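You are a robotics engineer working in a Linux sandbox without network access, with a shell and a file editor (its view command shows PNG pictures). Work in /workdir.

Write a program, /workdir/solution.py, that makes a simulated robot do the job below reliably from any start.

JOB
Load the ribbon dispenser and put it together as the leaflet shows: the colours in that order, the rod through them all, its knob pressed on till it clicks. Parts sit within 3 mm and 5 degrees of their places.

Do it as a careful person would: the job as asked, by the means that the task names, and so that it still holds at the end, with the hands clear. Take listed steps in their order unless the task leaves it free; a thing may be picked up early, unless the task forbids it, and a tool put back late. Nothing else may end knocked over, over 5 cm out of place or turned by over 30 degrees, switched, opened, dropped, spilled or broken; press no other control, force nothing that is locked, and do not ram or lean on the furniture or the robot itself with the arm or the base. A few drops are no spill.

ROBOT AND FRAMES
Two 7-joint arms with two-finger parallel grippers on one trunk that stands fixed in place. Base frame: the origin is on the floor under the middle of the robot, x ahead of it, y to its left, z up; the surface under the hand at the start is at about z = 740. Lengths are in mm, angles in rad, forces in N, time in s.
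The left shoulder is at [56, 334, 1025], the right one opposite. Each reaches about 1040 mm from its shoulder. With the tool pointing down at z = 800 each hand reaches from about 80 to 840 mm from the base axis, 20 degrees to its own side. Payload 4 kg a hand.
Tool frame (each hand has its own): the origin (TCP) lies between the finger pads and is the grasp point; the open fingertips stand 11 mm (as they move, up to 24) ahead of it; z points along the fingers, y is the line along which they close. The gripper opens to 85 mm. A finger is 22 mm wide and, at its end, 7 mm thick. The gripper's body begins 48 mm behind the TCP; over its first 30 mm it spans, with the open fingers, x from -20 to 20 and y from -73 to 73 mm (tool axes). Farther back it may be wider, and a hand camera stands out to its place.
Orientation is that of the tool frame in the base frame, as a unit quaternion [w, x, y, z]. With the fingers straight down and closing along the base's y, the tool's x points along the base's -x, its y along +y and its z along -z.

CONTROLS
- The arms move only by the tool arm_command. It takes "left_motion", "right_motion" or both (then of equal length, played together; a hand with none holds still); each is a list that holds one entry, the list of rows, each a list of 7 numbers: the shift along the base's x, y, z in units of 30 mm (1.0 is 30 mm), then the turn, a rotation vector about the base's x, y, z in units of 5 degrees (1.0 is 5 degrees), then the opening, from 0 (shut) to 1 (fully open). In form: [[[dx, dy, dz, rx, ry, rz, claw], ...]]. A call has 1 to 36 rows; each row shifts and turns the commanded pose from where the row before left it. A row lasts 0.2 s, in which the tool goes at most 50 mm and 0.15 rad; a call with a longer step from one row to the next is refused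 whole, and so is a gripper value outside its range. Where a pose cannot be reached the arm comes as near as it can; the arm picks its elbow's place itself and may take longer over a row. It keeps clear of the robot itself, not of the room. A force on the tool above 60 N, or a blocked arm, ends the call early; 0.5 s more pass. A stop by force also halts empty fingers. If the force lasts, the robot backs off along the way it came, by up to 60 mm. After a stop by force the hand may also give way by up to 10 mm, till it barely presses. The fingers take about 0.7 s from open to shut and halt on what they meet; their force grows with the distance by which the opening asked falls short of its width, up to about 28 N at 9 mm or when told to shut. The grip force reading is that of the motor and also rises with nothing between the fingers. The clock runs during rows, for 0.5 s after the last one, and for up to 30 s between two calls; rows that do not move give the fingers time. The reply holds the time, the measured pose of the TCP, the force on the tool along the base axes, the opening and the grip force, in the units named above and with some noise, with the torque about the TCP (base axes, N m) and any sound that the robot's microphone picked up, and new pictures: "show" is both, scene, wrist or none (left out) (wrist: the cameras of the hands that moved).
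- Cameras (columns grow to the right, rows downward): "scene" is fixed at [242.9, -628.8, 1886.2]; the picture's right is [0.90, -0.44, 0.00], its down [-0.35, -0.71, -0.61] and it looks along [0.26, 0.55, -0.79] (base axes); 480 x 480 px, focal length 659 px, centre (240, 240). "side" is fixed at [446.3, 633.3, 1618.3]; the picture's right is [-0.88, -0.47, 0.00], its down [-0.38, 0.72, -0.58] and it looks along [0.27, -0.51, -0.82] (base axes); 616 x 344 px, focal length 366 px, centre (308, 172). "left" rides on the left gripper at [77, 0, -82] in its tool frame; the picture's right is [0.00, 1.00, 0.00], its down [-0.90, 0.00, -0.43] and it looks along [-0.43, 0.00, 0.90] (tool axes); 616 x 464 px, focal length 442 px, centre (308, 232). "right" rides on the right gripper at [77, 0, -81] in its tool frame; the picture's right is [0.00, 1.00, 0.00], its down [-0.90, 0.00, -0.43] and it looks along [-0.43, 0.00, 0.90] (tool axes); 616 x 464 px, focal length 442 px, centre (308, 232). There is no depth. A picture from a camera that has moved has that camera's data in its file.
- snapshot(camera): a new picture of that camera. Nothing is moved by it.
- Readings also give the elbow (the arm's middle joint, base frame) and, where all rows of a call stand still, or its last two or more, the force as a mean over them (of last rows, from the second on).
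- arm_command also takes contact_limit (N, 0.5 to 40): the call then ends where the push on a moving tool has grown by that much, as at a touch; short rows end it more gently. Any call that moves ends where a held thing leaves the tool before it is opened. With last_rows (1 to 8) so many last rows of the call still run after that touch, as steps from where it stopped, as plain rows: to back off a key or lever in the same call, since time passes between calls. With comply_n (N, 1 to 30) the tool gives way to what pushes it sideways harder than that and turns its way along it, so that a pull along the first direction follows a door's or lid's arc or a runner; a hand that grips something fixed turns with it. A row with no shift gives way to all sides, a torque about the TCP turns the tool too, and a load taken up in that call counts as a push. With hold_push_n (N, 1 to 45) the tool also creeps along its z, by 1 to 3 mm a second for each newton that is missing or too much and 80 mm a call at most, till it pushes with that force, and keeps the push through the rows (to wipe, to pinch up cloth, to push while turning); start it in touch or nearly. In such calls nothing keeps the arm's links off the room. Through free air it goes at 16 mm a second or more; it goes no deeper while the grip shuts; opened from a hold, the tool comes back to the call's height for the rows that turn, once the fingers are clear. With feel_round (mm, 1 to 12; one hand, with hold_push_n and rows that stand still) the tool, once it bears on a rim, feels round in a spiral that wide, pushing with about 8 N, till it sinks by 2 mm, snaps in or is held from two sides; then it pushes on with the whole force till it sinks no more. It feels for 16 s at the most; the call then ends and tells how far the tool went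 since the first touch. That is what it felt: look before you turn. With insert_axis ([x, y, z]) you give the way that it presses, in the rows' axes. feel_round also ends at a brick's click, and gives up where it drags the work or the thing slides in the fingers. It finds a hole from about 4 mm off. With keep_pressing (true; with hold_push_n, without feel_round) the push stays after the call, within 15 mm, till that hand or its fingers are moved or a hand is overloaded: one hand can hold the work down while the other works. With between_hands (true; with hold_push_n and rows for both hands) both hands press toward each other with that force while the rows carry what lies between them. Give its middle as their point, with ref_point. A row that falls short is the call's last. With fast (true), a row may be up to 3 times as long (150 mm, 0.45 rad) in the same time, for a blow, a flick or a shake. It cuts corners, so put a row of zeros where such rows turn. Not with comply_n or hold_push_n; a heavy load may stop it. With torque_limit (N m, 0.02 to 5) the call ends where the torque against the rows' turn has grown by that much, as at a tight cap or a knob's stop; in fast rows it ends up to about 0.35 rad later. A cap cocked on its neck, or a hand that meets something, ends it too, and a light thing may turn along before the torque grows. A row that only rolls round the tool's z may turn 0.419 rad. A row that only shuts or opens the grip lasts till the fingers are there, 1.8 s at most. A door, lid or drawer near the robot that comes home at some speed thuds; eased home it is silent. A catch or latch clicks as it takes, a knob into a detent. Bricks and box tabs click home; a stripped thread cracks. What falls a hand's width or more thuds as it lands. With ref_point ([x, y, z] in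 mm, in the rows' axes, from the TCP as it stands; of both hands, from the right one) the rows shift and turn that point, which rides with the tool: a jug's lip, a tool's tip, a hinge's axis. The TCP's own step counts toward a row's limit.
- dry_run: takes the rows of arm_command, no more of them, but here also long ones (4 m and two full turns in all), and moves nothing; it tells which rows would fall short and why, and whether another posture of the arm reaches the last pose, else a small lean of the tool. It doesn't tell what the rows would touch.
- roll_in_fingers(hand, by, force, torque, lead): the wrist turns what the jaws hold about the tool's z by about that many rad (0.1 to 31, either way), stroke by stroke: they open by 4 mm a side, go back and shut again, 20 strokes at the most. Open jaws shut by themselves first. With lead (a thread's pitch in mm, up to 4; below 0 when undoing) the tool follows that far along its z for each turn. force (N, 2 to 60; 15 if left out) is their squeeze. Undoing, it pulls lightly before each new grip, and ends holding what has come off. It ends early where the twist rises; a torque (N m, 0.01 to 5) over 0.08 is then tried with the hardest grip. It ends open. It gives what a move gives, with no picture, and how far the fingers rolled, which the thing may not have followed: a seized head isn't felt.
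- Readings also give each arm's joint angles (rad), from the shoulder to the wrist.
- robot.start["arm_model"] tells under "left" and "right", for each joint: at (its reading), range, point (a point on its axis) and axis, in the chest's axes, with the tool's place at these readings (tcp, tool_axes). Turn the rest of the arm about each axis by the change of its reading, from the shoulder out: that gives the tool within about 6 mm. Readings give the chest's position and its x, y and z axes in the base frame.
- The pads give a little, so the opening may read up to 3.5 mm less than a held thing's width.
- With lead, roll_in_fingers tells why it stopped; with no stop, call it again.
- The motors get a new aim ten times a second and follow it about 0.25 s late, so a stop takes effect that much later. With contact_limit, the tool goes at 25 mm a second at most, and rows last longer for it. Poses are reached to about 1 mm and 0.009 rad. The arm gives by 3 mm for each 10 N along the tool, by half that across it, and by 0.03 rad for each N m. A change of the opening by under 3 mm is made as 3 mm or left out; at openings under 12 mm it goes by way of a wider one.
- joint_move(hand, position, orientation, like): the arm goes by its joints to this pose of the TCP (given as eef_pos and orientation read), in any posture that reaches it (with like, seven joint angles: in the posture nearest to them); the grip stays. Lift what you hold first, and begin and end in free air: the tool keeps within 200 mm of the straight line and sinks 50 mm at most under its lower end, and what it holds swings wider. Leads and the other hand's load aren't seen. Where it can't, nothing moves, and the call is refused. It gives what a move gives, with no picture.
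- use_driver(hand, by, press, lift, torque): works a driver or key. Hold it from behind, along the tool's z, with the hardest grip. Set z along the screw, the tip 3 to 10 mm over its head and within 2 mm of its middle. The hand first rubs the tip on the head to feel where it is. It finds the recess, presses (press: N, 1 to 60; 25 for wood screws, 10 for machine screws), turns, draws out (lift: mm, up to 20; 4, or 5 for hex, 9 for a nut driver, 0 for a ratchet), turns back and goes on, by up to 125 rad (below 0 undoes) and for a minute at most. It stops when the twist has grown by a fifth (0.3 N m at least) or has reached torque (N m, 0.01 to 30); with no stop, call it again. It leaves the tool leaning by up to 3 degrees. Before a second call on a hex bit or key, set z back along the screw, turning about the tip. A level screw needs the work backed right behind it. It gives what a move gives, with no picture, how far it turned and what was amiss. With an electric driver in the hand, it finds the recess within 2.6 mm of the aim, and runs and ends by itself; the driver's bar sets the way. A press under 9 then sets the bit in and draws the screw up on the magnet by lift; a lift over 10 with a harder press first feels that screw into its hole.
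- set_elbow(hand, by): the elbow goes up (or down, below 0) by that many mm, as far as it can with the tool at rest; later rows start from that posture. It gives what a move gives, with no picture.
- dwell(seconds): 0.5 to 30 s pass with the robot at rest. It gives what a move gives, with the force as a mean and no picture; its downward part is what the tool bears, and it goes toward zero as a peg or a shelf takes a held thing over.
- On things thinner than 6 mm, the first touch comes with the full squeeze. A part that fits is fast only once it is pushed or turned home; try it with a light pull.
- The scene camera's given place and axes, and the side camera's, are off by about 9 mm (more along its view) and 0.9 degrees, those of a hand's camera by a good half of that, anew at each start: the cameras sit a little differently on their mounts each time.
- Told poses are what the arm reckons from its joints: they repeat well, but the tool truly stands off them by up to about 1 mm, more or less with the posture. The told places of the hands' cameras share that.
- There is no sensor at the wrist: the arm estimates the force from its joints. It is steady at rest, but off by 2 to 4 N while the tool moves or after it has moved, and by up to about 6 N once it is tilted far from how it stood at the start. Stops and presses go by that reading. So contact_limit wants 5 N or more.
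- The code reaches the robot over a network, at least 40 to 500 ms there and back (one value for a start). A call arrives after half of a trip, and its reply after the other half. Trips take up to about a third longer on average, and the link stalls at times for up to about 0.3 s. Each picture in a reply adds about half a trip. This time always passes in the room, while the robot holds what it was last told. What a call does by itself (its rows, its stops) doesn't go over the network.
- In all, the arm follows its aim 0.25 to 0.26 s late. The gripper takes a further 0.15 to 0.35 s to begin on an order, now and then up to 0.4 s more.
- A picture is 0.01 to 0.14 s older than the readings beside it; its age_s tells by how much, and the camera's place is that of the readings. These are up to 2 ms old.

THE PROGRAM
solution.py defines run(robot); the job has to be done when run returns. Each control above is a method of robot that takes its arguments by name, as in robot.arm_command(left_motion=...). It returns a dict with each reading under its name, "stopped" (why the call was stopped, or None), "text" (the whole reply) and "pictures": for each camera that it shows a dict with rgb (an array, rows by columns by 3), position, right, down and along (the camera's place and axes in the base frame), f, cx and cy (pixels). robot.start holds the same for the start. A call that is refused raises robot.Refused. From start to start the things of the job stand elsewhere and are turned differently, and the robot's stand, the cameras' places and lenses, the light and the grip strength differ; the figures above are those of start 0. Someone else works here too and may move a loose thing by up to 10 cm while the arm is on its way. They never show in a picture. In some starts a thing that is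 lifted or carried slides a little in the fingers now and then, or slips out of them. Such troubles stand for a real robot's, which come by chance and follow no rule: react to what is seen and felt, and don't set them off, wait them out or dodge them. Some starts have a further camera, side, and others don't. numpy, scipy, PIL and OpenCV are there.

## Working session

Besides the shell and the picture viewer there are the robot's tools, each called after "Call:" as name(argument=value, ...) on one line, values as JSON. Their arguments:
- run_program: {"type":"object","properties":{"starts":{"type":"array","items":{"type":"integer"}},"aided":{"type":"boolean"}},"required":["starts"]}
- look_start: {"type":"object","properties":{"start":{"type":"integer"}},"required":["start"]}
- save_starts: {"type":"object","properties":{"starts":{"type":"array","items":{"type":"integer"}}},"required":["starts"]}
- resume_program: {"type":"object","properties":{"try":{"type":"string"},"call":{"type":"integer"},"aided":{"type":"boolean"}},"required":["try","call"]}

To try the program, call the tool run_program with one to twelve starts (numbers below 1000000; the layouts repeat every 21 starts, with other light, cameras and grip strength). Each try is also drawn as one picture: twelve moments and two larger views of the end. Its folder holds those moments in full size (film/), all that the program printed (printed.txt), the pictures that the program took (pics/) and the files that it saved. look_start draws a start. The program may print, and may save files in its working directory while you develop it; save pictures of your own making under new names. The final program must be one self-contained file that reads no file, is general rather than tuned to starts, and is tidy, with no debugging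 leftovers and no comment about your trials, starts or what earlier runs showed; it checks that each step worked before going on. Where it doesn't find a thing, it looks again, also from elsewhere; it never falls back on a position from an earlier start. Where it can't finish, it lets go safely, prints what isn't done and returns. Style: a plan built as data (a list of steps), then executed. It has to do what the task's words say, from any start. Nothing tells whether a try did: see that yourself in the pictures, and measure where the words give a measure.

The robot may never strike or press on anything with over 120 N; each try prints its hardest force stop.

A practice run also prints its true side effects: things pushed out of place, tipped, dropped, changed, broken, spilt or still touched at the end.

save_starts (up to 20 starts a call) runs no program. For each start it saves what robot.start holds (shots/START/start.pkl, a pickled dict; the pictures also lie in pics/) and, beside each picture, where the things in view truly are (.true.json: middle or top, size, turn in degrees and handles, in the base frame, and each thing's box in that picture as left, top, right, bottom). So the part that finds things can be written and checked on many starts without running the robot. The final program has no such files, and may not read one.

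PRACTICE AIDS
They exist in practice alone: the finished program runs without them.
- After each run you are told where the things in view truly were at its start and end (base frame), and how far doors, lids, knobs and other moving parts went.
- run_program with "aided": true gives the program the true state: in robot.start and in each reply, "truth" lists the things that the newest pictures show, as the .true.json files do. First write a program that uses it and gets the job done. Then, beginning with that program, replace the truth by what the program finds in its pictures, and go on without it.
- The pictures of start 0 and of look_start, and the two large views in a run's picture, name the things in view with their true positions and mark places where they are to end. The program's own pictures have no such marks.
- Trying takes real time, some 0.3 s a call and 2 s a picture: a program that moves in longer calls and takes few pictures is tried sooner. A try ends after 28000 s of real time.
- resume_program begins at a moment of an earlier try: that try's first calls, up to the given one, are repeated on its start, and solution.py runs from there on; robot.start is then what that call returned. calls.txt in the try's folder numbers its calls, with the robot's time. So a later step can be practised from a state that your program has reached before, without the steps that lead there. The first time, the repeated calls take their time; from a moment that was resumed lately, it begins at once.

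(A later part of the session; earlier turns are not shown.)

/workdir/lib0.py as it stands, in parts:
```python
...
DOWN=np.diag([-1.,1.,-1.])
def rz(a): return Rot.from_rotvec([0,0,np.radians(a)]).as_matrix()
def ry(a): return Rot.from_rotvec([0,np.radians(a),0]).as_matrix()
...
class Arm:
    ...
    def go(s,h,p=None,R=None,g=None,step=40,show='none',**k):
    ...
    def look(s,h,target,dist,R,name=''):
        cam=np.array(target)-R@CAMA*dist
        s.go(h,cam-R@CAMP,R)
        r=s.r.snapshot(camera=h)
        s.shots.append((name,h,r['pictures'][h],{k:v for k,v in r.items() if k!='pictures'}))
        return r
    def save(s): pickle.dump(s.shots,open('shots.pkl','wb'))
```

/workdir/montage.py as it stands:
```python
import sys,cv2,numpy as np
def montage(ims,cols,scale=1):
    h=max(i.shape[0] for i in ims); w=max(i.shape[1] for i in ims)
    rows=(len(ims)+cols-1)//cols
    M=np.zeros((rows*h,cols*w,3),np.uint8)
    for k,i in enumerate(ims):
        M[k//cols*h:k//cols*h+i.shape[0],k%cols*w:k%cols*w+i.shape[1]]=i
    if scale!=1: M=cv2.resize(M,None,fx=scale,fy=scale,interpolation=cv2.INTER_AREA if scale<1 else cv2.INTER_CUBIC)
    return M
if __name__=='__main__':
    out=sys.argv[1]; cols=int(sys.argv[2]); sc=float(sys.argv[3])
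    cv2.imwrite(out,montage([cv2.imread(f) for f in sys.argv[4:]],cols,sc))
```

Call:
run_program(starts=[13], aided=true)

```text
start 13: the program ran to its end; ended at 63 s after 47 calls; force stops 0; side effects: none; picture: runs/003_start13/film.png
truly, at the start (base frame, mm): dispenser frame middle [628.0, 31.0, 782.0], turned -91.0 degrees; ribbon reel middle [656.0, 330.0, 777.0], turned 178.0 degrees; ribbon reel middle [562.0, 269.0, 777.0], turned 178.0 degrees; ribbon reel middle [654.0, 265.0, 777.0], turned 178.0 degrees; ribbon reel middle [566.0, 398.0, 777.0], turned 178.0 degrees; ribbon reel middle [658.0, 395.0, 777.0], turned 178.0 degrees; ribbon reel middle [564.0, 334.0, 777.0], turned 178.0 degrees; back panel middle [739.0, 327.0, 781.0], turned -92.0 degrees; notched guide middle [655.0, -263.0, 766.0], turned -90.0 degrees; reel rod middle [606.0, -264.0, 764.0], turned 0.0 degrees; dispenser lid middle [738.0, -263.0, 773.0], turned -90.0 degrees; end knob middle [555.0, -264.0, 759.0], turned -180.0 degrees; reel rack middle [639.0, 331.0, 752.0], turned -92.0 degrees; rod board middle [660.0, -263.0, 752.0], turned -90.0 degrees; ribbon dispenser leaflet middle [907.0, 13.0, 873.0], turned -90.0 degrees
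truly, at the end (base frame, mm): dispenser frame middle [628.0, 31.0, 782.0], turned -91.0 degrees; ribbon reel middle [656.0, 330.0, 777.0], turned 178.0 degrees; ribbon reel middle [562.0, 269.0, 777.0], turned 178.0 degrees; ribbon reel middle [654.0, 265.0, 777.0], turned 178.0 degrees; ribbon reel middle [566.0, 398.0, 777.0], turned 178.0 degrees; ribbon reel middle [658.0, 395.0, 777.0], turned 178.0 degrees; ribbon reel middle [564.0, 334.0, 777.0], turned 178.0 degrees; back panel middle [739.0, 327.0, 781.0], turned -92.0 degrees; notched guide middle [655.0, -263.0, 766.0], turned -90.0 degrees; reel rod middle [606.0, -264.0, 764.0], turned 0.0 degrees; dispenser lid middle [738.0, -263.0, 773.0], turned -90.0 degrees; end knob middle [555.0, -264.0, 759.0], turned -180.0 degrees; rod board middle [660.0, -263.0, 752.0], turned -90.0 degrees; reel rack middle [639.0, 331.0, 752.0], turned -92.0 degrees; ribbon dispenser leaflet middle [907.0, 13.0, 873.0], turned -90.0 degrees
 -0.17] F [0.6, 2.2, 4.0] open 85.2 None t 8.9
left go [ 869.5 -117.  1032.2] err [ -3.7 196.4  -0.9] [-0.33 -0.77 -0.09] F [1.6, -1.0, 2.7] open 85.2 None t 10.3
left go [805.9 143.  930.2] err [ 0.6 -0.5 -0.5] [ 0.14 -0.27 -0.08] F [1.5, -1.9, 1.8] open 85.2 None t 13.4
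left go [805.9  13.  930.2] err [-0.2 -0.2 -0.9] [-0.17  0.2   0.19] F [1.7, 1.0, 3.3] open 85.2 None t 15.2
left go [ 805.9 -117.   930.2] err [-0.9 27.8  0.4] [-0.19 -0.16 -0.17] F [0.9, -1.5, 2.1] open 85.2 None t 18.6
left go [ 550.   50. 1000.] err [-0.1 -0.1  1.2] [-0.11  0.   -0.34] F [1.7, -0.9, 0.9] open 85.2 None t 21.7
left go [584.6  31.8 952.8] err [ 0.1  0.1 -1. ] [0.23 0.11 0.08] F [2.6, -1.3, 1.0] open 85.2 None t 22.8
left go [645.9 100.7 889.6] err [-0.4 -0.3  0.8] [-0.34  0.12  0.2 ] F [0.3, -1.3, 1.9] open 85.2 None t 24.5
left go [643.5 -39.3 889.6] err [ 0.3  1.1 -0.7] [ 0.23 -0.12  0.2 ] F [2.2, -2.1, 0.9] open 85.2 None t 26.4
left go [626.6 -51.3 887.3] err [6.1 4.4 1.1] [ 4.48  4.45 34.41] F [1.0, -1.4, -0.2] open 85.2 None t 30.2
left go [630.8 190.8 887.6] err [   1.9 -233.7    1. ] [13.83  6.91 33.45] F [1.7, -0.5, 2.0] open 85.2 None t 31.4
left go [ 550.  300. 1000.] err [ 0.3 -0.7 -1.5] [ 0.   -0.11 -0.34] F [1.9, -1.6, 0.3] open 85.2 None t 35.2
left go [604.1 331.  988. ] err [-0.9  0.4  1.1] [ 0.   -0.11  0.23] F [0.2, -1.1, 1.6] open 85.2 None t 37.1
left go [712.8 331.  906.7] err [-0.5 -0.5 -0.3] [-0.11  0.57  0.11] F [1.1, -2.8, 1.7] open 85.2 None t 39.0
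left go [609.6 281.6 879.6] err [-0.4  0.7 -0.1] [ 0.34 -0.23  0.03] F [2.8, -2.6, 0.6] open 85.2 None t 41.4
left go [ 450.  350. 1050.] err [ 1.  -0.5  0.7] [0.11 0.34 0.  ] F [2.9, -2.7, 0.2] open 85.2 None t 44.6
right go [ 611.5 -263.  1000. ] err [-0.5 -1.2  0.1] [ 0.11 -0.11  0.  ] F [-0.5, -1.5, -0.6] open 85.2 None t 47.1
right go [ 596.  -203.   864.6] err [-0.3  1.   0.4] [0.   0.23 0.  ] F [0.5, 0.0, -1.4] open 85.2 None t 48.9
right go [ 596.  -323.   864.6] err [ 1.6  0.8 -0.1] [0.11 0.23 0.  ] F [-0.3, -0.5, -0.7] open 85.2 None t 51.6
right go [ 746.  -203.   864.6] err [-0.7 -0.3 -0.9] [-0.34  0.    0.  ] F [-1.9, -1.0, -1.5] open 85.2 None t 53.7
right go [ 557.7 -283.   843.7] err [49.4 20.3  5.5] [ -2.21   3.2  -18.44] F [0.7, -0.4, -2.6] open 85.2 None t 56.8
right go [ 555. -263.  966.] err [ 0.   0.2 -0.4] [0.34 0.   0.23] F [1.1, 0.4, -1.3] open 85.2 None t 60.2
right go [ 557.7 -243.   843.7] err [ 0.4  0.  -0.5] [-0.2   0.13 -0.07] F [1.2, -1.0, -0.7] open 85.2 None t 63.0
```

```bash
cd /workdir; ls runs/003_start13 runs/003_start13/pics; cut -c1-400 runs/003_start13/printed.txt | head -50; head -20 runs/003_start13/calls.txt | cut -c1-300
```

```text
runs/003_start13:
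calls.txt
film
film.png
pics
printed.txt
shots.pkl
solution.py

runs/003_start13/pics:
000_left.json
000_left.png
000_right.json
000_right.png
000_scene.json
000_scene.png
000_side.json
000_side.png
003_left.json
003_left.png
006_left.json
006_left.png
008_left.json
008_left.png
010_left.json
010_left.png
013_left.json
013_left.png
015_left.json
015_left.png
018_left.json
018_left.png
021_left.json
021_left.png
024_left.json
024_left.png
026_left.json
026_left.png
029_left.json
029_left.png
031_left.json
031_left.png
035_left.json
035_left.png
037_left.json
037_left.png
040_left.json
040_left.png
044_right.json
044_right.png
046_right.json
046_right.png
048_right.json
048_right.png
051_right.json
051_right.png
053_right.json
053_right.png
057_right.json
057_right.png
{'dispenser frame': {'name': 'dispenser frame', 'centre': [628.0, 31.0, 782.0], 'size': [228.0, 92.0, 85.0], 'yaw': -91.0, 'tilt': 0, 'foot_top_z': [740.0, 825.0]}, 'ribbon reel': {'name': 'ribbon reel', 'centre': [564.0, 334.0, 777.0], 'size': [57.0, 57.0, 18.0], 'yaw': 178.0, 'tilt': 90, 'foot_top_z': [748.0, 805.0]}, 'back panel': {'name': 'back panel', 'centre': [739.0, 327.0, 781.0], 'size': 
right go [ 450. -350. 1050.] err [0.1 0.  0.5] [ 0.11 -0.11 -0.  ] F [-0.2, -0.9, -1.6] open 85.2 None t 2.2
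left go [ 661.6   13.  1090.2] err [ 0.6 -0.9 -0.5] [0.05 0.2  0.25] F [3.4, -0.5, 4.5] open 85.2 None t 4.6
dict_keys(['stopped', 'text', 'taken', 'truth', 'pictures']) taken
left go [ 869.5  143.  1032.2] err [-0.   0.9  0.9] [ 0.02 -0.16 -0.47] F [2.7, 0.6, 2.5] open 85.2 None t 7.3
left go [ 869.5   13.  1032.2] err [-2.1 76.5 -0.1] [-0.19 -0.52 -0.17] F [0.6, 2.2, 4.0] open 85.2 None t 8.9
left go [ 869.5 -117.  1032.2] err [ -3.7 196.4  -0.9] [-0.33 -0.77 -0.09] F [1.6, -1.0, 2.7] open 85.2 None t 10.3
left go [805.9 143.  930.2] err [ 0.6 -0.5 -0.5] [ 0.14 -0.27 -0.08] F [1.5, -1.9, 1.8] open 85.2 None t 13.4
left go [805.9  13.  930.2] err [-0.2 -0.2 -0.9] [-0.17  0.2   0.19] F [1.7, 1.0, 3.3] open 85.2 None t 15.2
left go [ 805.9 -117.   930.2] err [-0.9 27.8  0.4] [-0.19 -0.16 -0.17] F [0.9, -1.5, 2.1] open 85.2 None t 18.6
left go [ 550.   50. 1000.] err [-0.1 -0.1  1.2] [-0.11  0.   -0.34] F [1.7, -0.9, 0.9] open 85.2 None t 21.7
left go [584.6  31.8 952.8] err [ 0.1  0.1 -1. ] [0.23 0.11 0.08] F [2.6, -1.3, 1.0] open 85.2 None t 22.8
left go [645.9 100.7 889.6] err [-0.4 -0.3  0.8] [-0.34  0.12  0.2 ] F [0.3, -1.3, 1.9] open 85.2 None t 24.5
left go [643.5 -39.3 889.6] err [ 0.3  1.1 -0.7] [ 0.23 -0.12  0.2 ] F [2.2, -2.1, 0.9] open 85.2 None t 26.4
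left go [626.6 -51.3 887.3] err [6.1 4.4 1.1] [ 4.48  4.45 34.41] F [1.0, -1.4, -0.2] open 85.2 None t 30.2
left go [630.8 190.8 887.6] err [   1.9 -233.7    1. ] [13.83  6.91 33.45] F [1.7, -0.5, 2.0] open 85.2 None t 31.4
left go [ 550.  300. 1000.] err [ 0.3 -0.7 -1.5] [ 0.   -0.11 -0.34] F [1.9, -1.6, 0.3] open 85.2 None t 35.2
left go [604.1 331.  988. ] err [-0.9  0.4  1.1] [ 0.   -0.11  0.23] F [0.2, -1.1, 1.6] open 85.2 None t 37.1
left go [712.8 331.  906.7] err [-0.5 -0.5 -0.3] [-0.11  0.57  0.11] F [1.1, -2.8, 1.7] open 85.2 None t 39.0
left go [609.6 281.6 879.6] err [-0.4  0.7 -0.1] [ 0.34 -0.23  0.03] F [2.8, -2.6, 0.6] open 85.2 None t 41.4
left go [ 450.  350. 1050.] err [ 1.  -0.5  0.7] [0.11 0.34 0.  ] F [2.9, -2.7, 0.2] open 85.2 None t 44.6
right go [ 611.5 -263.  1000. ] err [-0.5 -1.2  0.1] [ 0.11 -0.11  0.  ] F [-0.5, -1.5, -0.6] open 85.2 None t 47.1
right go [ 596.  -203.   864.6] err [-0.3  1.   0.4] [0.   0.23 0.  ] F [0.5, 0.0, -1.4] open 85.2 None t 48.9
right go [ 596.  -323.   864.6] err [ 1.6  0.8 -0.1] [0.11 0.23 0.  ] F [-0.3, -0.5, -0.7] open 85.2 None t 51.6
right go [ 746.  -203.   864.6] err [-0.7 -0.3 -0.9] [-0.34  0.    0.  ] F [-1.9, -1.0, -1.5] open 85.2 None t 53.7
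right go [ 557.7 -283.   843.7] err [49.4 20.3  5.5] [ -2.21   3.2  -18.44] F [0.7, -0.4, -2.6] open 85.2 None t 56.8
right go [ 555. -263.  966.] err [ 0.   0.2 -0.4] [0.34 0.   0.23] F [1.1, 0.4, -1.3] open 85.2 None t 60.2
right go [ 557.7 -243.   843.7] err [ 0.4  0.  -0.5] [-0.2   0.13 -0.07] F [1.2, -1.0, -0.7] open 85.2 None t 63.0
1 2.2 s arm_command
2 4.6 s arm_command
3 4.8 s snapshot
4 7.3 s arm_command
5 7.5 s snapshot
6 8.9 s arm_command
7 9.2 s snapshot
8 10.3 s arm_command
9 10.5 s snapshot
10 13.4 s arm_command
11 13.6 s snapshot
12 15.2 s arm_command
13 15.4 s snapshot
14 18.6 s arm_command
15 18.8 s snapshot
16 21.7 s arm_command
17 22.8 s arm_command
18 23.1 s snapshot
19 24.5 s arm_command
20 24.7 s snapshot
```

```bash
cd /workdir; P=runs/003_start13/pics; python3 montage.py v/a.png 1 2 $P/003_left.png; python3 montage.py v/b.png 3 1 $P/{006,008,010,013,015,018}_left.png;  python3 montage.py v/c.png 3 1 $P/{021,024,026,029,031,035}_left.png; ls $P | grep -c png
```

```text
25
```

View /workdir/v/a.png

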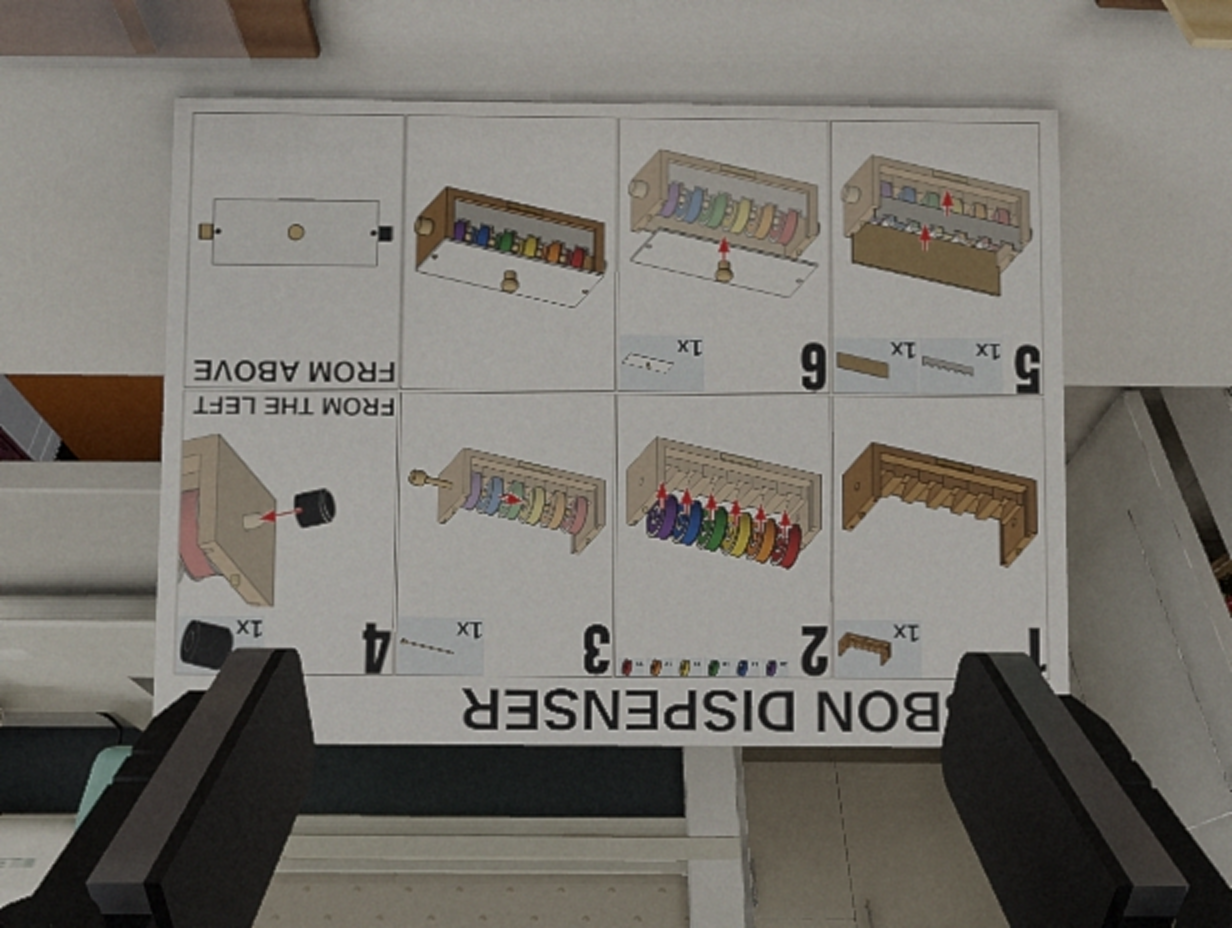

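View /workdir/v/b.png

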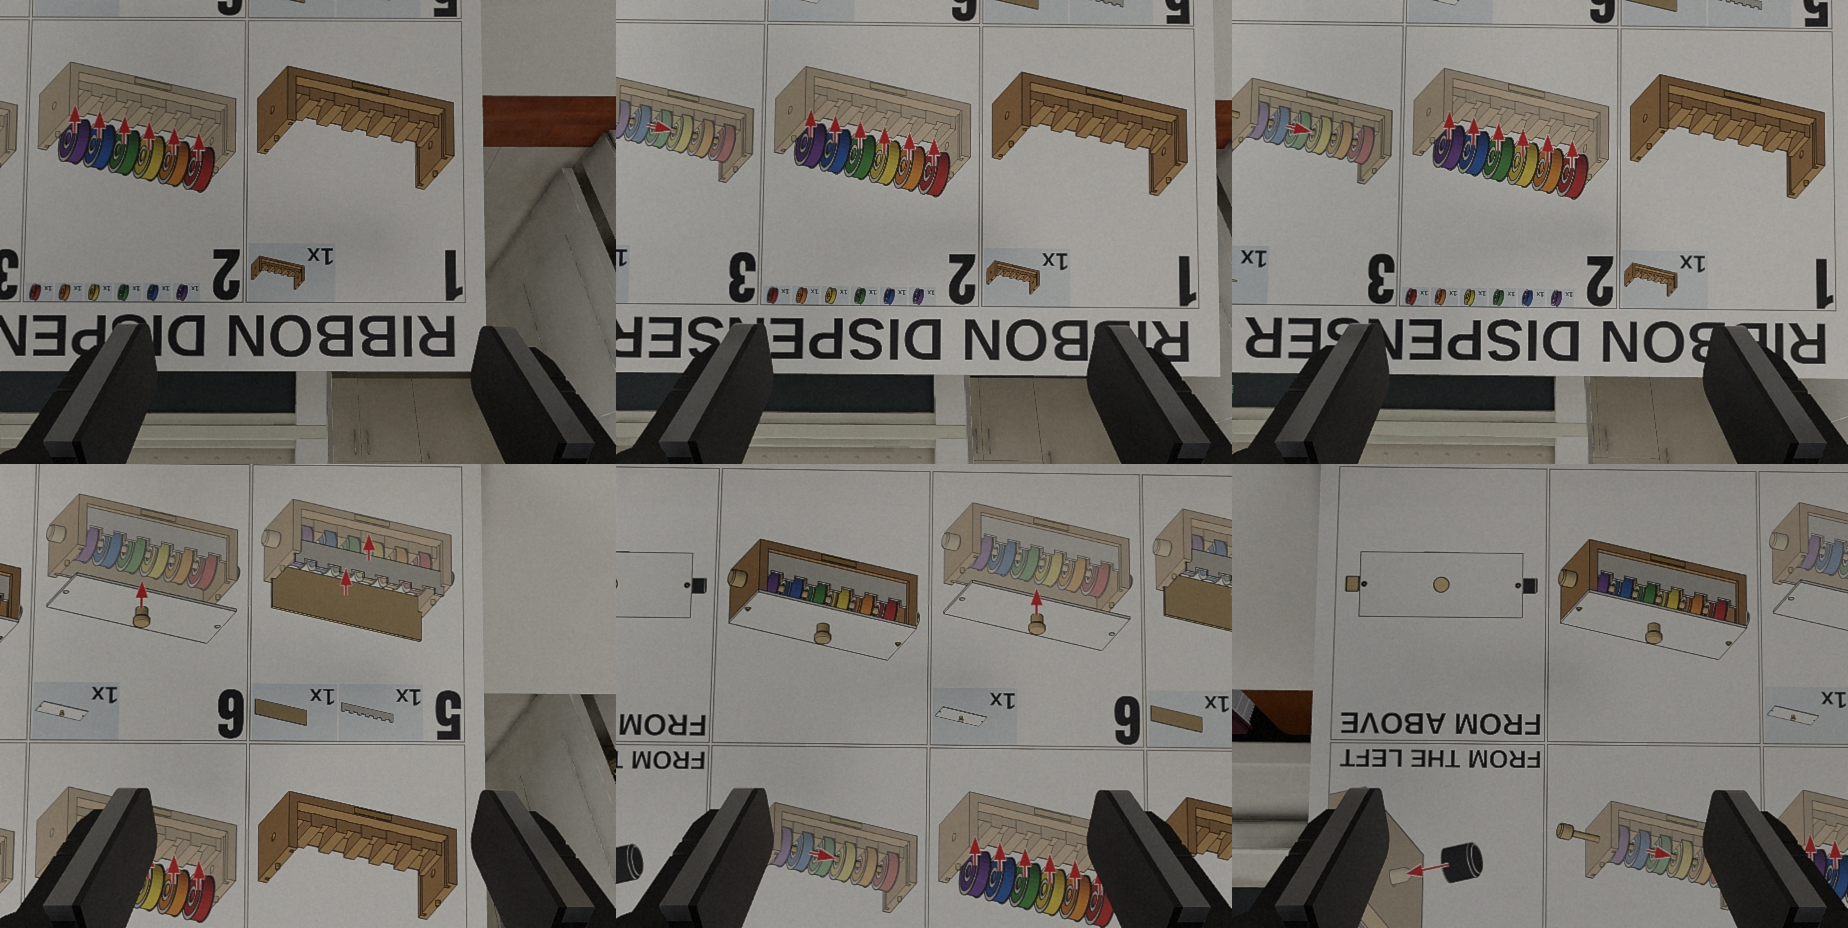

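```bash
cd /workdir; python3 -c "
import cv2,numpy as np
from montage import montage
P='runs/003_start13/pics/'
def c(f,x0,y0,x1,y1):
    i=cv2.imread(P+f)[y0:y1,x0:x1][::-1,::-1]
    return cv2.resize(np.clip(i*1.7,0,255).astype('uint8'),None,fx=3.5,fy=3.5,interpolation=cv2.INTER_CUBIC)
cv2.imwrite('v/a.png',montage([c('013_left.png',30,10,470,200),c('015_left.png',100,20,540,210)],1))
"
```

```text
(no output)
```

View /workdir/v/a.png

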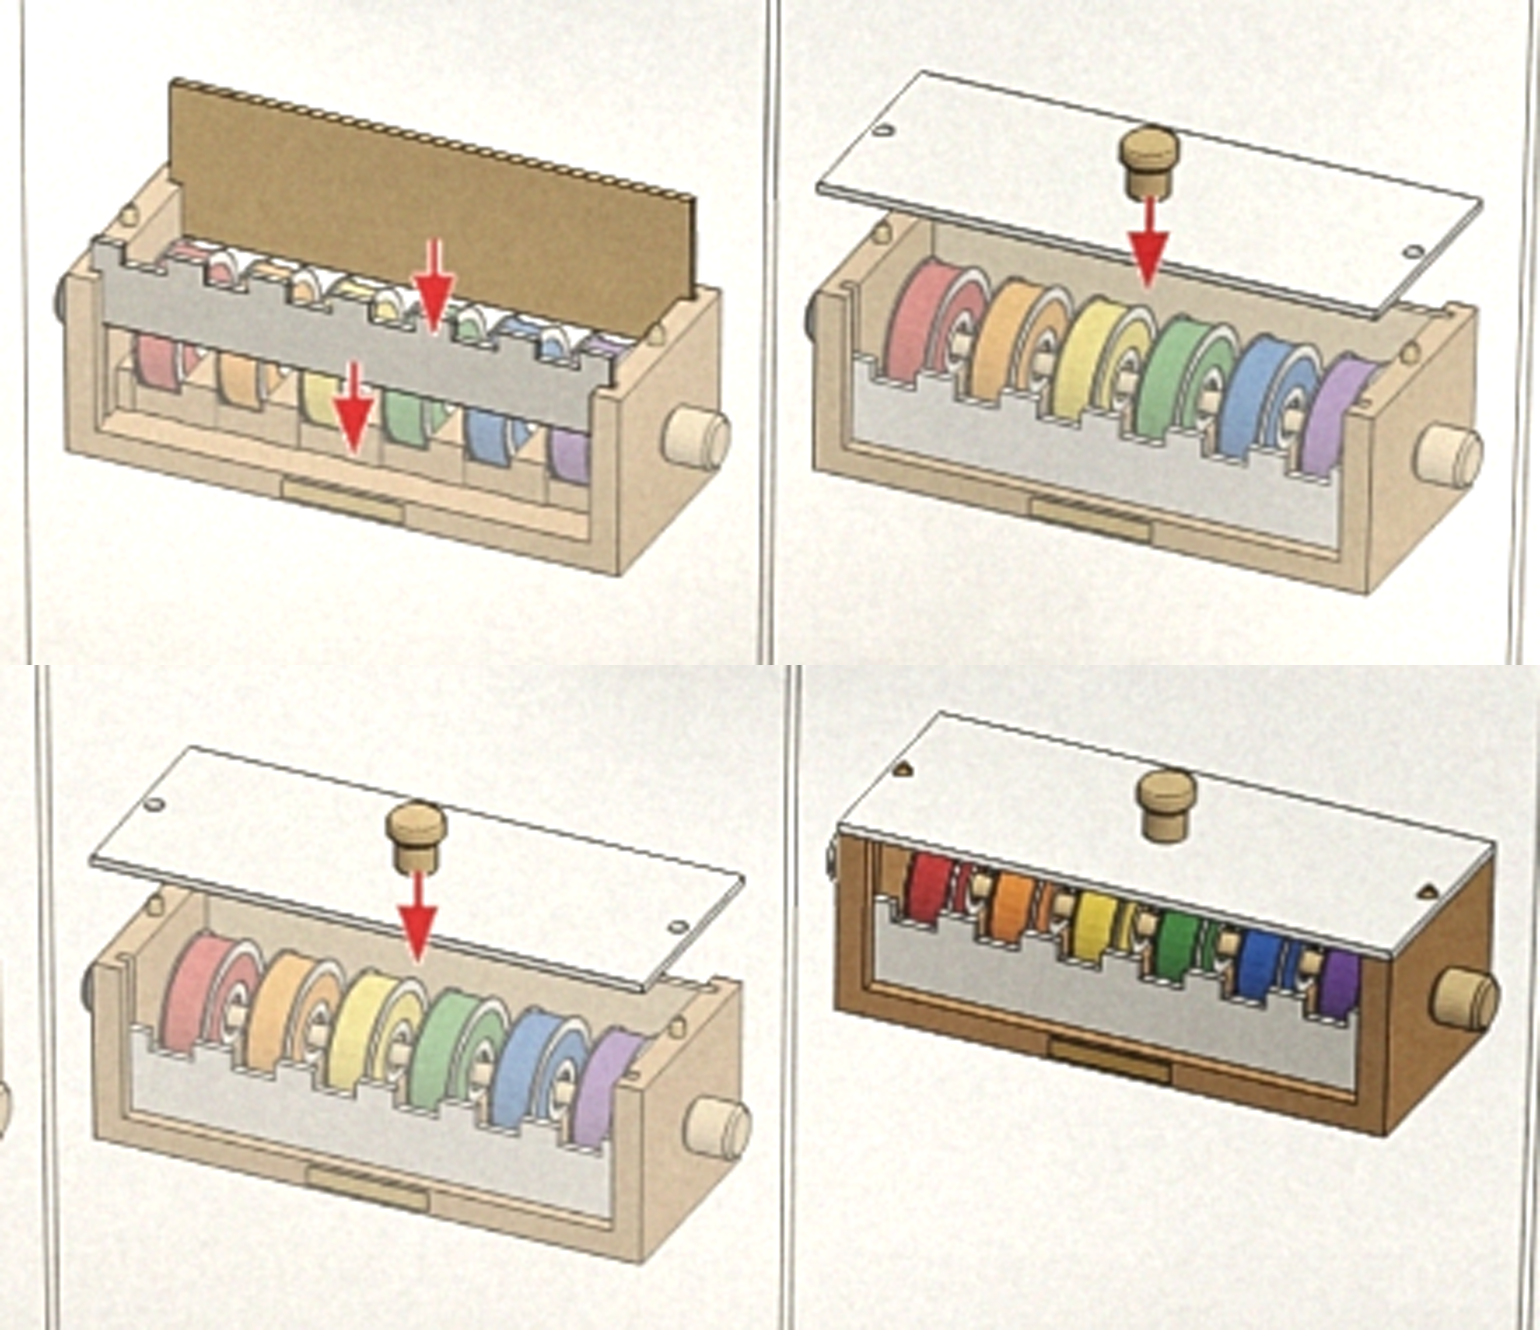

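View /workdir/v/c.png

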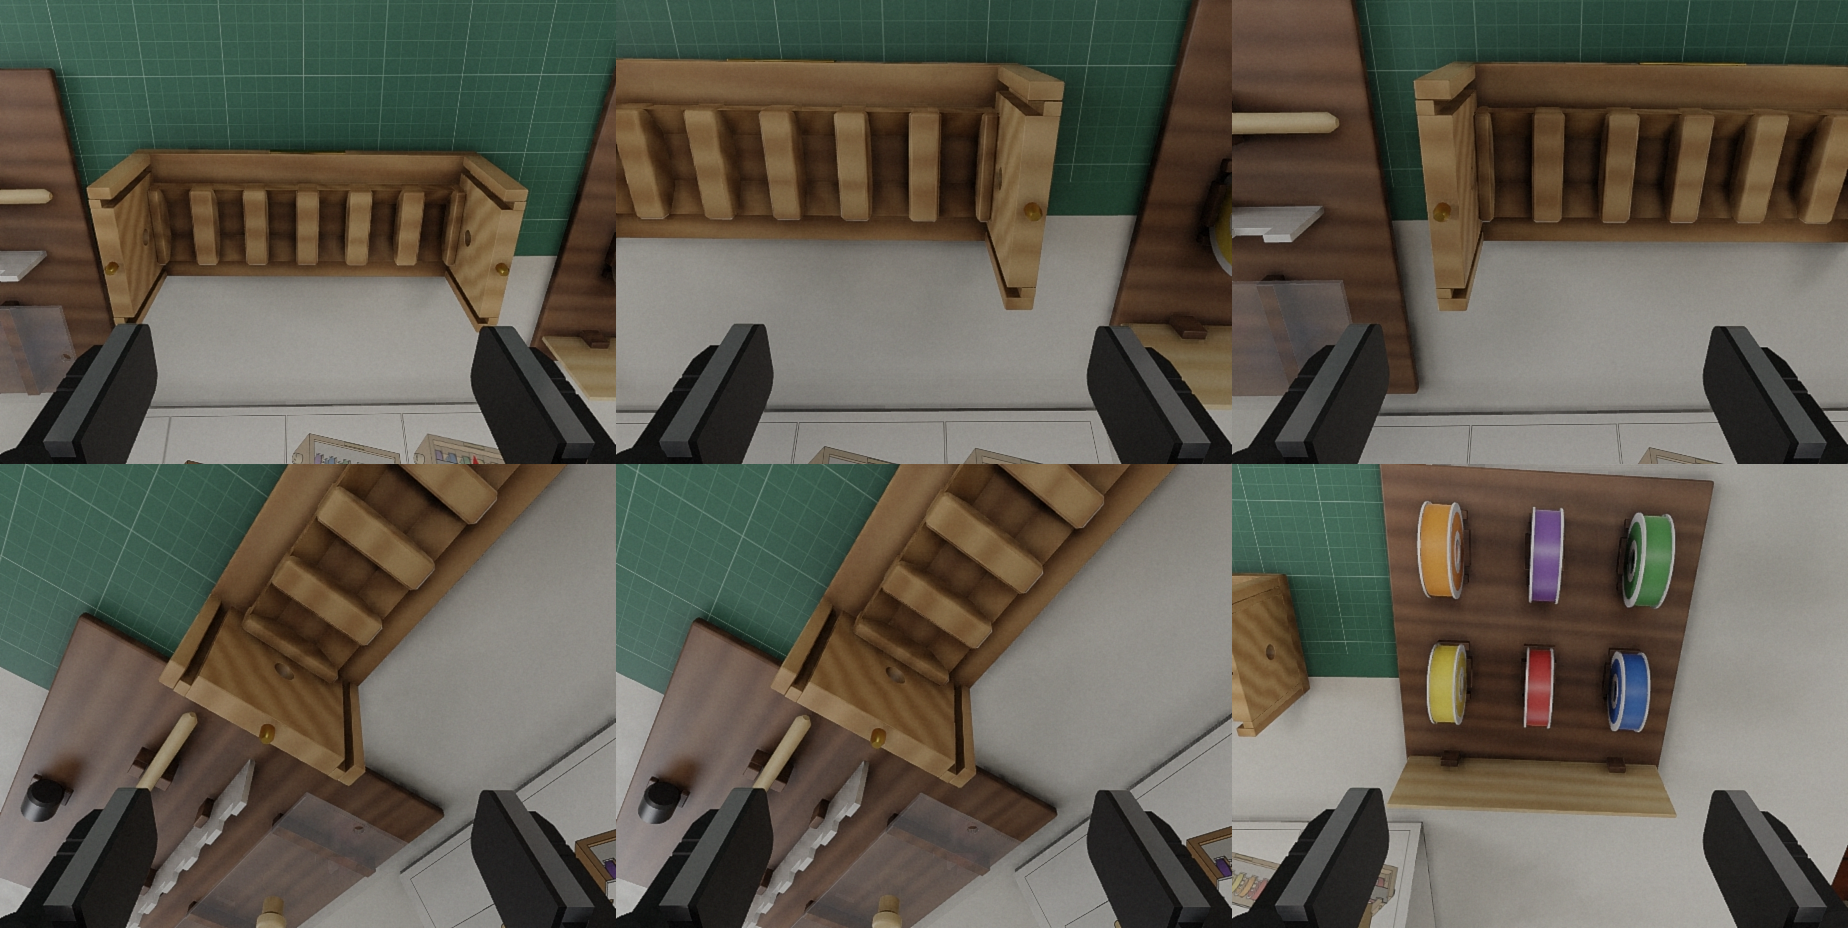

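```bash
cd /workdir; P=runs/003_start13/pics; python3 -c "
import cv2,numpy as np
from montage import montage
P='runs/003_start13/pics/'
fs=['037_left','040_left','044_right','046_right','048_right','051_right','053_right','057_right']
cv2.imwrite('v/c.png',montage([np.clip(cv2.imread(P+f+'.png')*1.4,0,255).astype('uint8') for f in fs],3))
"
```

```text
(no output)
```

View /workdir/v/c.png

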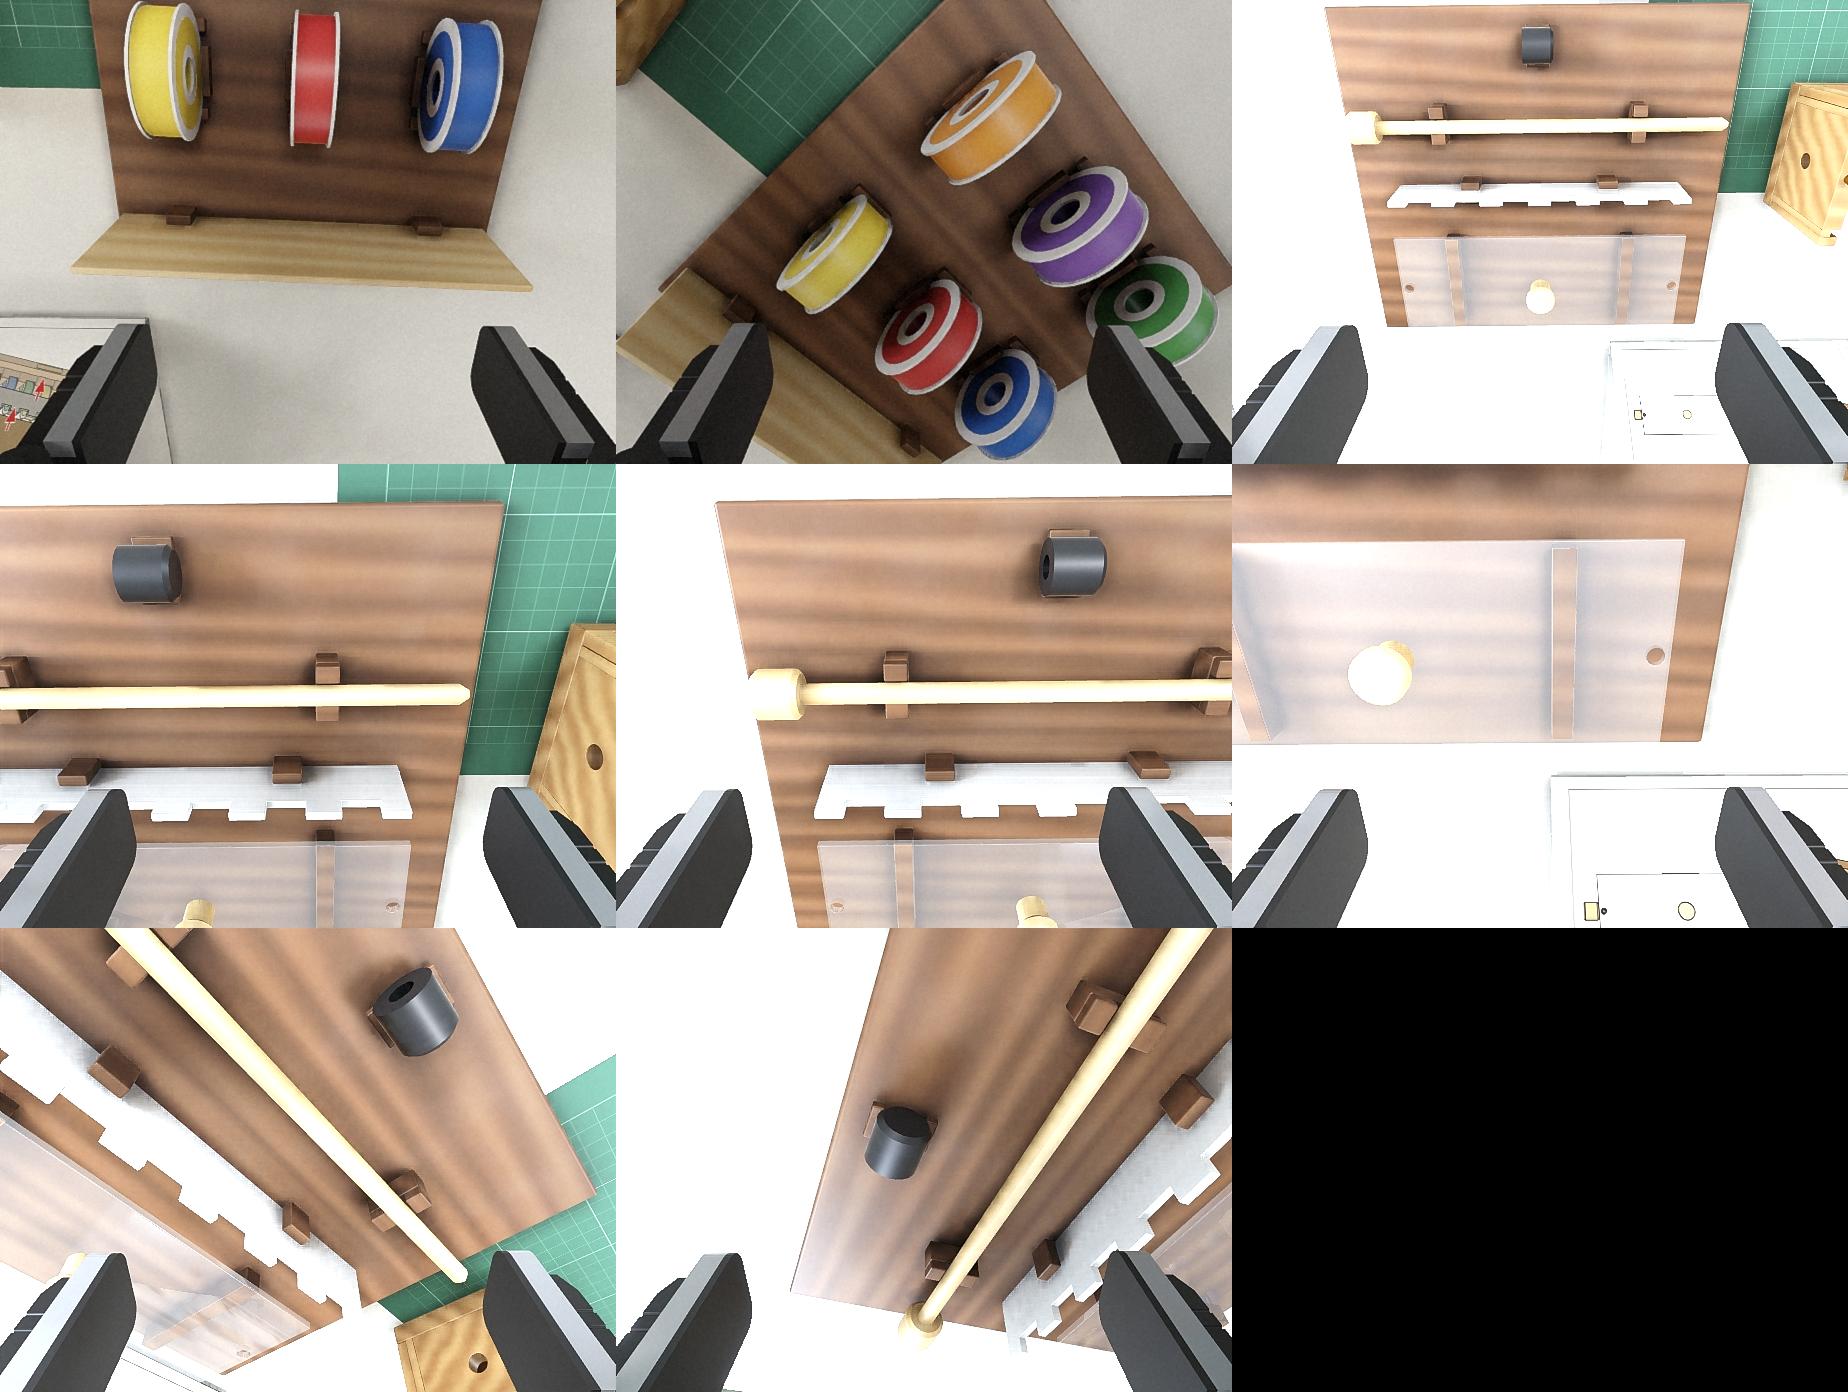

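```bash
cd /workdir
cat > ex2.py <<'E'
def run(robot):
    a=Arm(robot)
    T={t['name']:t for t in robot.start['truth']}
    F=np.array(T['dispenser frame']['centre']); fy=T['dispenser frame']['yaw']+90
    a.go('right',[450,-400,1000])
    P=np.array([500,200,900.])
    a.go('left',P)
    print('zero rows')
    for i in range(3):
        a.last=robot.arm_command(left_motion=[[[0,0,0,0,0,0,1]]]); print(a.last['left_eef_pos'],a.last['left_orientation'],a.last['clock'])
    print(a.last['text']); print(a.last.keys())
    print('corrections')
    for i in range(5): a.go('left',P,DOWN)
    print('steps')
    for d in (0.3,0.3,0.3,0.3,-0.3,-0.3,-0.3,1,1,1,-1,-1,-1):
        a.last=robot.arm_command(left_motion=[[[d/30,0,0,0,0,0,1]]]); print(d,a.last['left_eef_pos'],a.last['left_orientation'])
    for i in range(3):
        a.last=robot.dwell(seconds=1); print('dwell',a.last['left_eef_pos'],a.last['left_orientation'],a.last['left_wrist_force'])
    for yaw,til,d in ((0,0,260),(0,20,230),(0,-20,260),(45,0,240),(90,0,260),(90,-20,260),(135,0,240),(180,20,240)):
        a.look('left',F+[0,0,-10],d,rz(fy+yaw)@ry(til)@DOWN,'frame')
    a.go('left',[550,150,980],rz(90)@DOWN)
    a.look('left',F+rz(fy)@[0,105,20],200,rz(fy+90)@ry(-15)@DOWN,'frame')
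    a.look('left',F+rz(fy)@[0,105,35],175,rz(fy+90)@ry(20)@DOWN,'frame')
    a.go('left',[550,150,980],DOWN)
    a.look('left',F+rz(fy)@[0,100,35],175,rz(fy)@ry(20)@DOWN,'frame')
    a.look('left',F+rz(fy)@[0,0,0],175,rz(fy)@ry(20)@DOWN,'frame')
    a.look('left',F+rz(fy)@[0,0,0],260,rz(fy)@ry(-35)@DOWN,'frame')
    a.go('left',[420,480,900],DOWN)
    for g in (1,.8,.6,.45,.3,.2,.1,0):
        a.go('left',g=g); a.go('left');
        r=robot.snapshot(camera='left'); a.shots.append(('finger','left',r['pictures']['left'],{k:v for k,v in a.last.items() if k!='pictures'}))
    a.go('left',[450,400,1000],g=1)
    for yaw,til,d in ((0,0,260),(0,20,230),(0,-20,260),(-45,0,240),(-90,0,260),(-90,-20,260),(-135,0,240),(-180,20,240)):
        a.look('right',F+[0,0,-10],d,rz(fy+yaw)@ry(til)@DOWN,'frame')
    a.go('right',[550,-150,980],rz(-90)@DOWN)
    a.look('right',F+rz(fy)@[0,-105,20],200,rz(fy-90)@ry(-15)@DOWN,'frame')
    a.look('right',F+rz(fy)@[0,-105,35],175,rz(fy-90)@ry(20)@DOWN,'frame')
    a.go('right',[550,-150,980],DOWN)
    a.go('right',[420,-400,900],DOWN)
    for g in (1,.8,.6,.45,.3,.2,.1,0):
        a.go('right',g=g); a.go('right');
        r=robot.snapshot(camera='right'); a.shots.append(('finger','right',r['pictures']['right'],{k:v for k,v in a.last.items() if k!='pictures'}))
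    a.save()
E
cat lib0.py ex2.py > solution.py
```

```text
(no output)
```

Call:
run_program(starts=[8], aided=true)

```text
start 8: the program ran to its end; ended at 118 s after 127 calls; force stops 0; side effects: none; picture: runs/004_start8/film.png
truly, at the start (base frame, mm): dispenser frame middle [636.0, 54.0, 782.0], turned -87.0 degrees; ribbon reel middle [646.0, 412.0, 777.0], turned 177.0 degrees; ribbon reel middle [550.0, 352.0, 777.0], turned 177.0 degrees; ribbon reel middle [642.0, 347.0, 777.0], turned 177.0 degrees; ribbon reel middle [558.0, 482.0, 777.0], turned 177.0 degrees; ribbon reel middle [650.0, 477.0, 777.0], turned 177.0 degrees; ribbon reel middle [554.0, 417.0, 777.0], turned 177.0 degrees; back panel middle [729.0, 407.0, 781.0], turned -93.0 degrees; notched guide middle [655.0, -225.0, 766.0], turned -90.0 degrees; reel rod middle [606.0, -225.0, 764.0], turned 0.0 degrees; dispenser lid middle [738.0, -225.0, 773.0], turned -90.0 degrees; end knob middle [555.0, -225.0, 759.0], turned 180.0 degrees; reel rack middle [629.0, 413.0, 752.0], turned -93.0 degrees
truly, at the end (base frame, mm): dispenser frame middle [636.0, 54.0, 782.0], turned -87.0 degrees; ribbon reel middle [646.0, 412.0, 777.0], turned 177.0 degrees; ribbon reel middle [550.0, 352.0, 777.0], turned 177.0 degrees; ribbon reel middle [642.0, 347.0, 777.0], turned 177.0 degrees; ribbon reel middle [558.0, 482.0, 777.0], turned 177.0 degrees; ribbon reel middle [650.0, 477.0, 777.0], turned 177.0 degrees; ribbon reel middle [554.0, 417.0, 777.0], turned 177.0 degrees; back panel middle [729.0, 407.0, 781.0], turned -93.0 degrees; notched guide middle [655.0, -225.0, 766.0], turned -90.0 degrees; reel rod middle [606.0, -225.0, 764.0], turned 0.0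 degrees; dispenser lid middle [738.0, -225.0, 773.0], turned -90.0 degrees; end knob middle [555.0, -225.0, 759.0], turned 180.0 degrees; reel rack middle [629.0, 413.0, 752.0], turned -93.0 degrees; rod board middle [660.0, -225.0, 752.0], turned -90.0 degrees
r [  0.6 -51.3  20.5] [20.31  0.44  0.28] F [-1.0, -1.6, 1.5] open 85.3 None t 82.2
right go [653.5  73.5 906.7] err [-8.8  2.9  4.4] [ 0.28 -0.63 13.08] F [-0.3, -0.8, 1.5] open 85.3 None t 85.7
right go [614.6  52.9 907.6] err [0.4 0.1 0. ] [ 0.25 -0.28 -0.4 ] F [-0.4, -1.7, 1.7] open 85.3 None t 88.4
right go [ 550. -150.  980.] err [ 0.4 -0.2 -0.4] [-0.16 -0.   -0.  ] F [0.6, -1.8, 0.9] open 85.3 None t 91.7
right go [639.7 -16.7 894.9] err [ 0.4 -0.  -0.3] [-0.28  0.07  0.09] F [-0.8, -0.8, 2.2] open 85.3 None t 93.3
right go [642.9 -78.5 887.8] err [-0.4 -0.4  0.4] [ 0.29 -0.42 -0.11] F [-0.4, -0.6, 1.4] open 85.3 None t 95.2
right go [ 550. -150.  980.] err [ 0.7  0.8 -0.8] [-0.23  0.11  0.  ] F [1.9, -2.0, 0.0] open 85.3 None t 98.4
right go [ 420. -400.  900.] err [ 1.  -0.4  0.3] [-0.23 -0.11  0.11] F [-1.2, -0.7, 2.5] open 85.3 None t 101.3
right go [ 421.  -400.4  900.3] err [-0.6 -0.9 -0.2] [-0.    0.11 -0.  ] F [-0.5, -0.2, 2.7] open 85.3 None t 102.8
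right go [ 420.4 -401.3  900.1] err [0.  0.1 0.1] [0. 0. 0.] F [-0.7, -0.3, 2.6] open 85.3 None t 103.6
right go [ 420.4 -401.2  900.2] err [-0.6  0.4 -0.3] [0. 0. 0.] F [-0.7, -0.7, 1.6] open 68.3 None t 105.1
right go [ 419.8 -400.8  899.9] err [0. 0. 0.] [0. 0. 0.] F [-0.6, -0.8, 1.4] open 68.3 None t 105.8
right go [ 419.8 -400.8  899.9] err [0. 0. 0.] [0. 0. 0.] F [-0.7, -0.7, 1.5] open 51.3 None t 107.1
right go [ 419.8 -400.8  899.9] err [0. 0. 0.] [0. 0. 0.] F [-0.8, -0.8, 1.6] open 51.3 None t 107.9
right go [ 419.8 -400.8  899.9] err [0. 0. 0.] [0. 0. 0.] F [-0.8, -0.7, 1.5] open 38.3 None t 109.1
right go [ 419.8 -400.8  899.9] err [0. 0. 0.] [0. 0. 0.] F [-0.7, -0.9, 1.5] open 38.3 None t 109.9
right go [ 419.8 -400.8  899.9] err [0. 0. 0.] [0. 0. 0.] F [-0.7, -0.7, 1.5] open 25.1 None t 111.2
right go [ 419.8 -400.8  899.9] err [0. 0. 0.] [0. 0. 0.] F [-0.8, -0.8, 1.5] open 25.1 None t 112.0
right go [ 419.8 -400.8  899.9] err [0. 0. 0.] [0. 0. 0.] F [-0.6, -0.8, 1.4] open 17.3 None t 113.2
right go [ 419.8 -400.8  899.9] err [0. 0. 0.] [0. 0. 0.] F [-0.7, -0.7, 1.5] open 17.3 None t 114.0
right go [ 419.8 -400.8  899.9] err [0. 0. 0.] [0. 0. 0.] F [-0.6, -0.7, 1.5] open 8.9 None t 115.3
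right go [ 419.8 -400.8  899.9] err [0. 0. 0.] [0. 0. 0.] F [-0.6, -0.7, 1.5] open 8.9 None t 116.0
right go [ 419.8 -400.8  899.9] err [0. 0. 0.] [0. 0. 0.] F [-0.7, -0.7, 1.6] open 0.0 None t 117.3
right go [ 419.8 -400.8  899.9] err [0. 0. 0.] [0. 0. 0.] F [-0.6, -0.8, 1.4] open 0.0 None t 118.1
```

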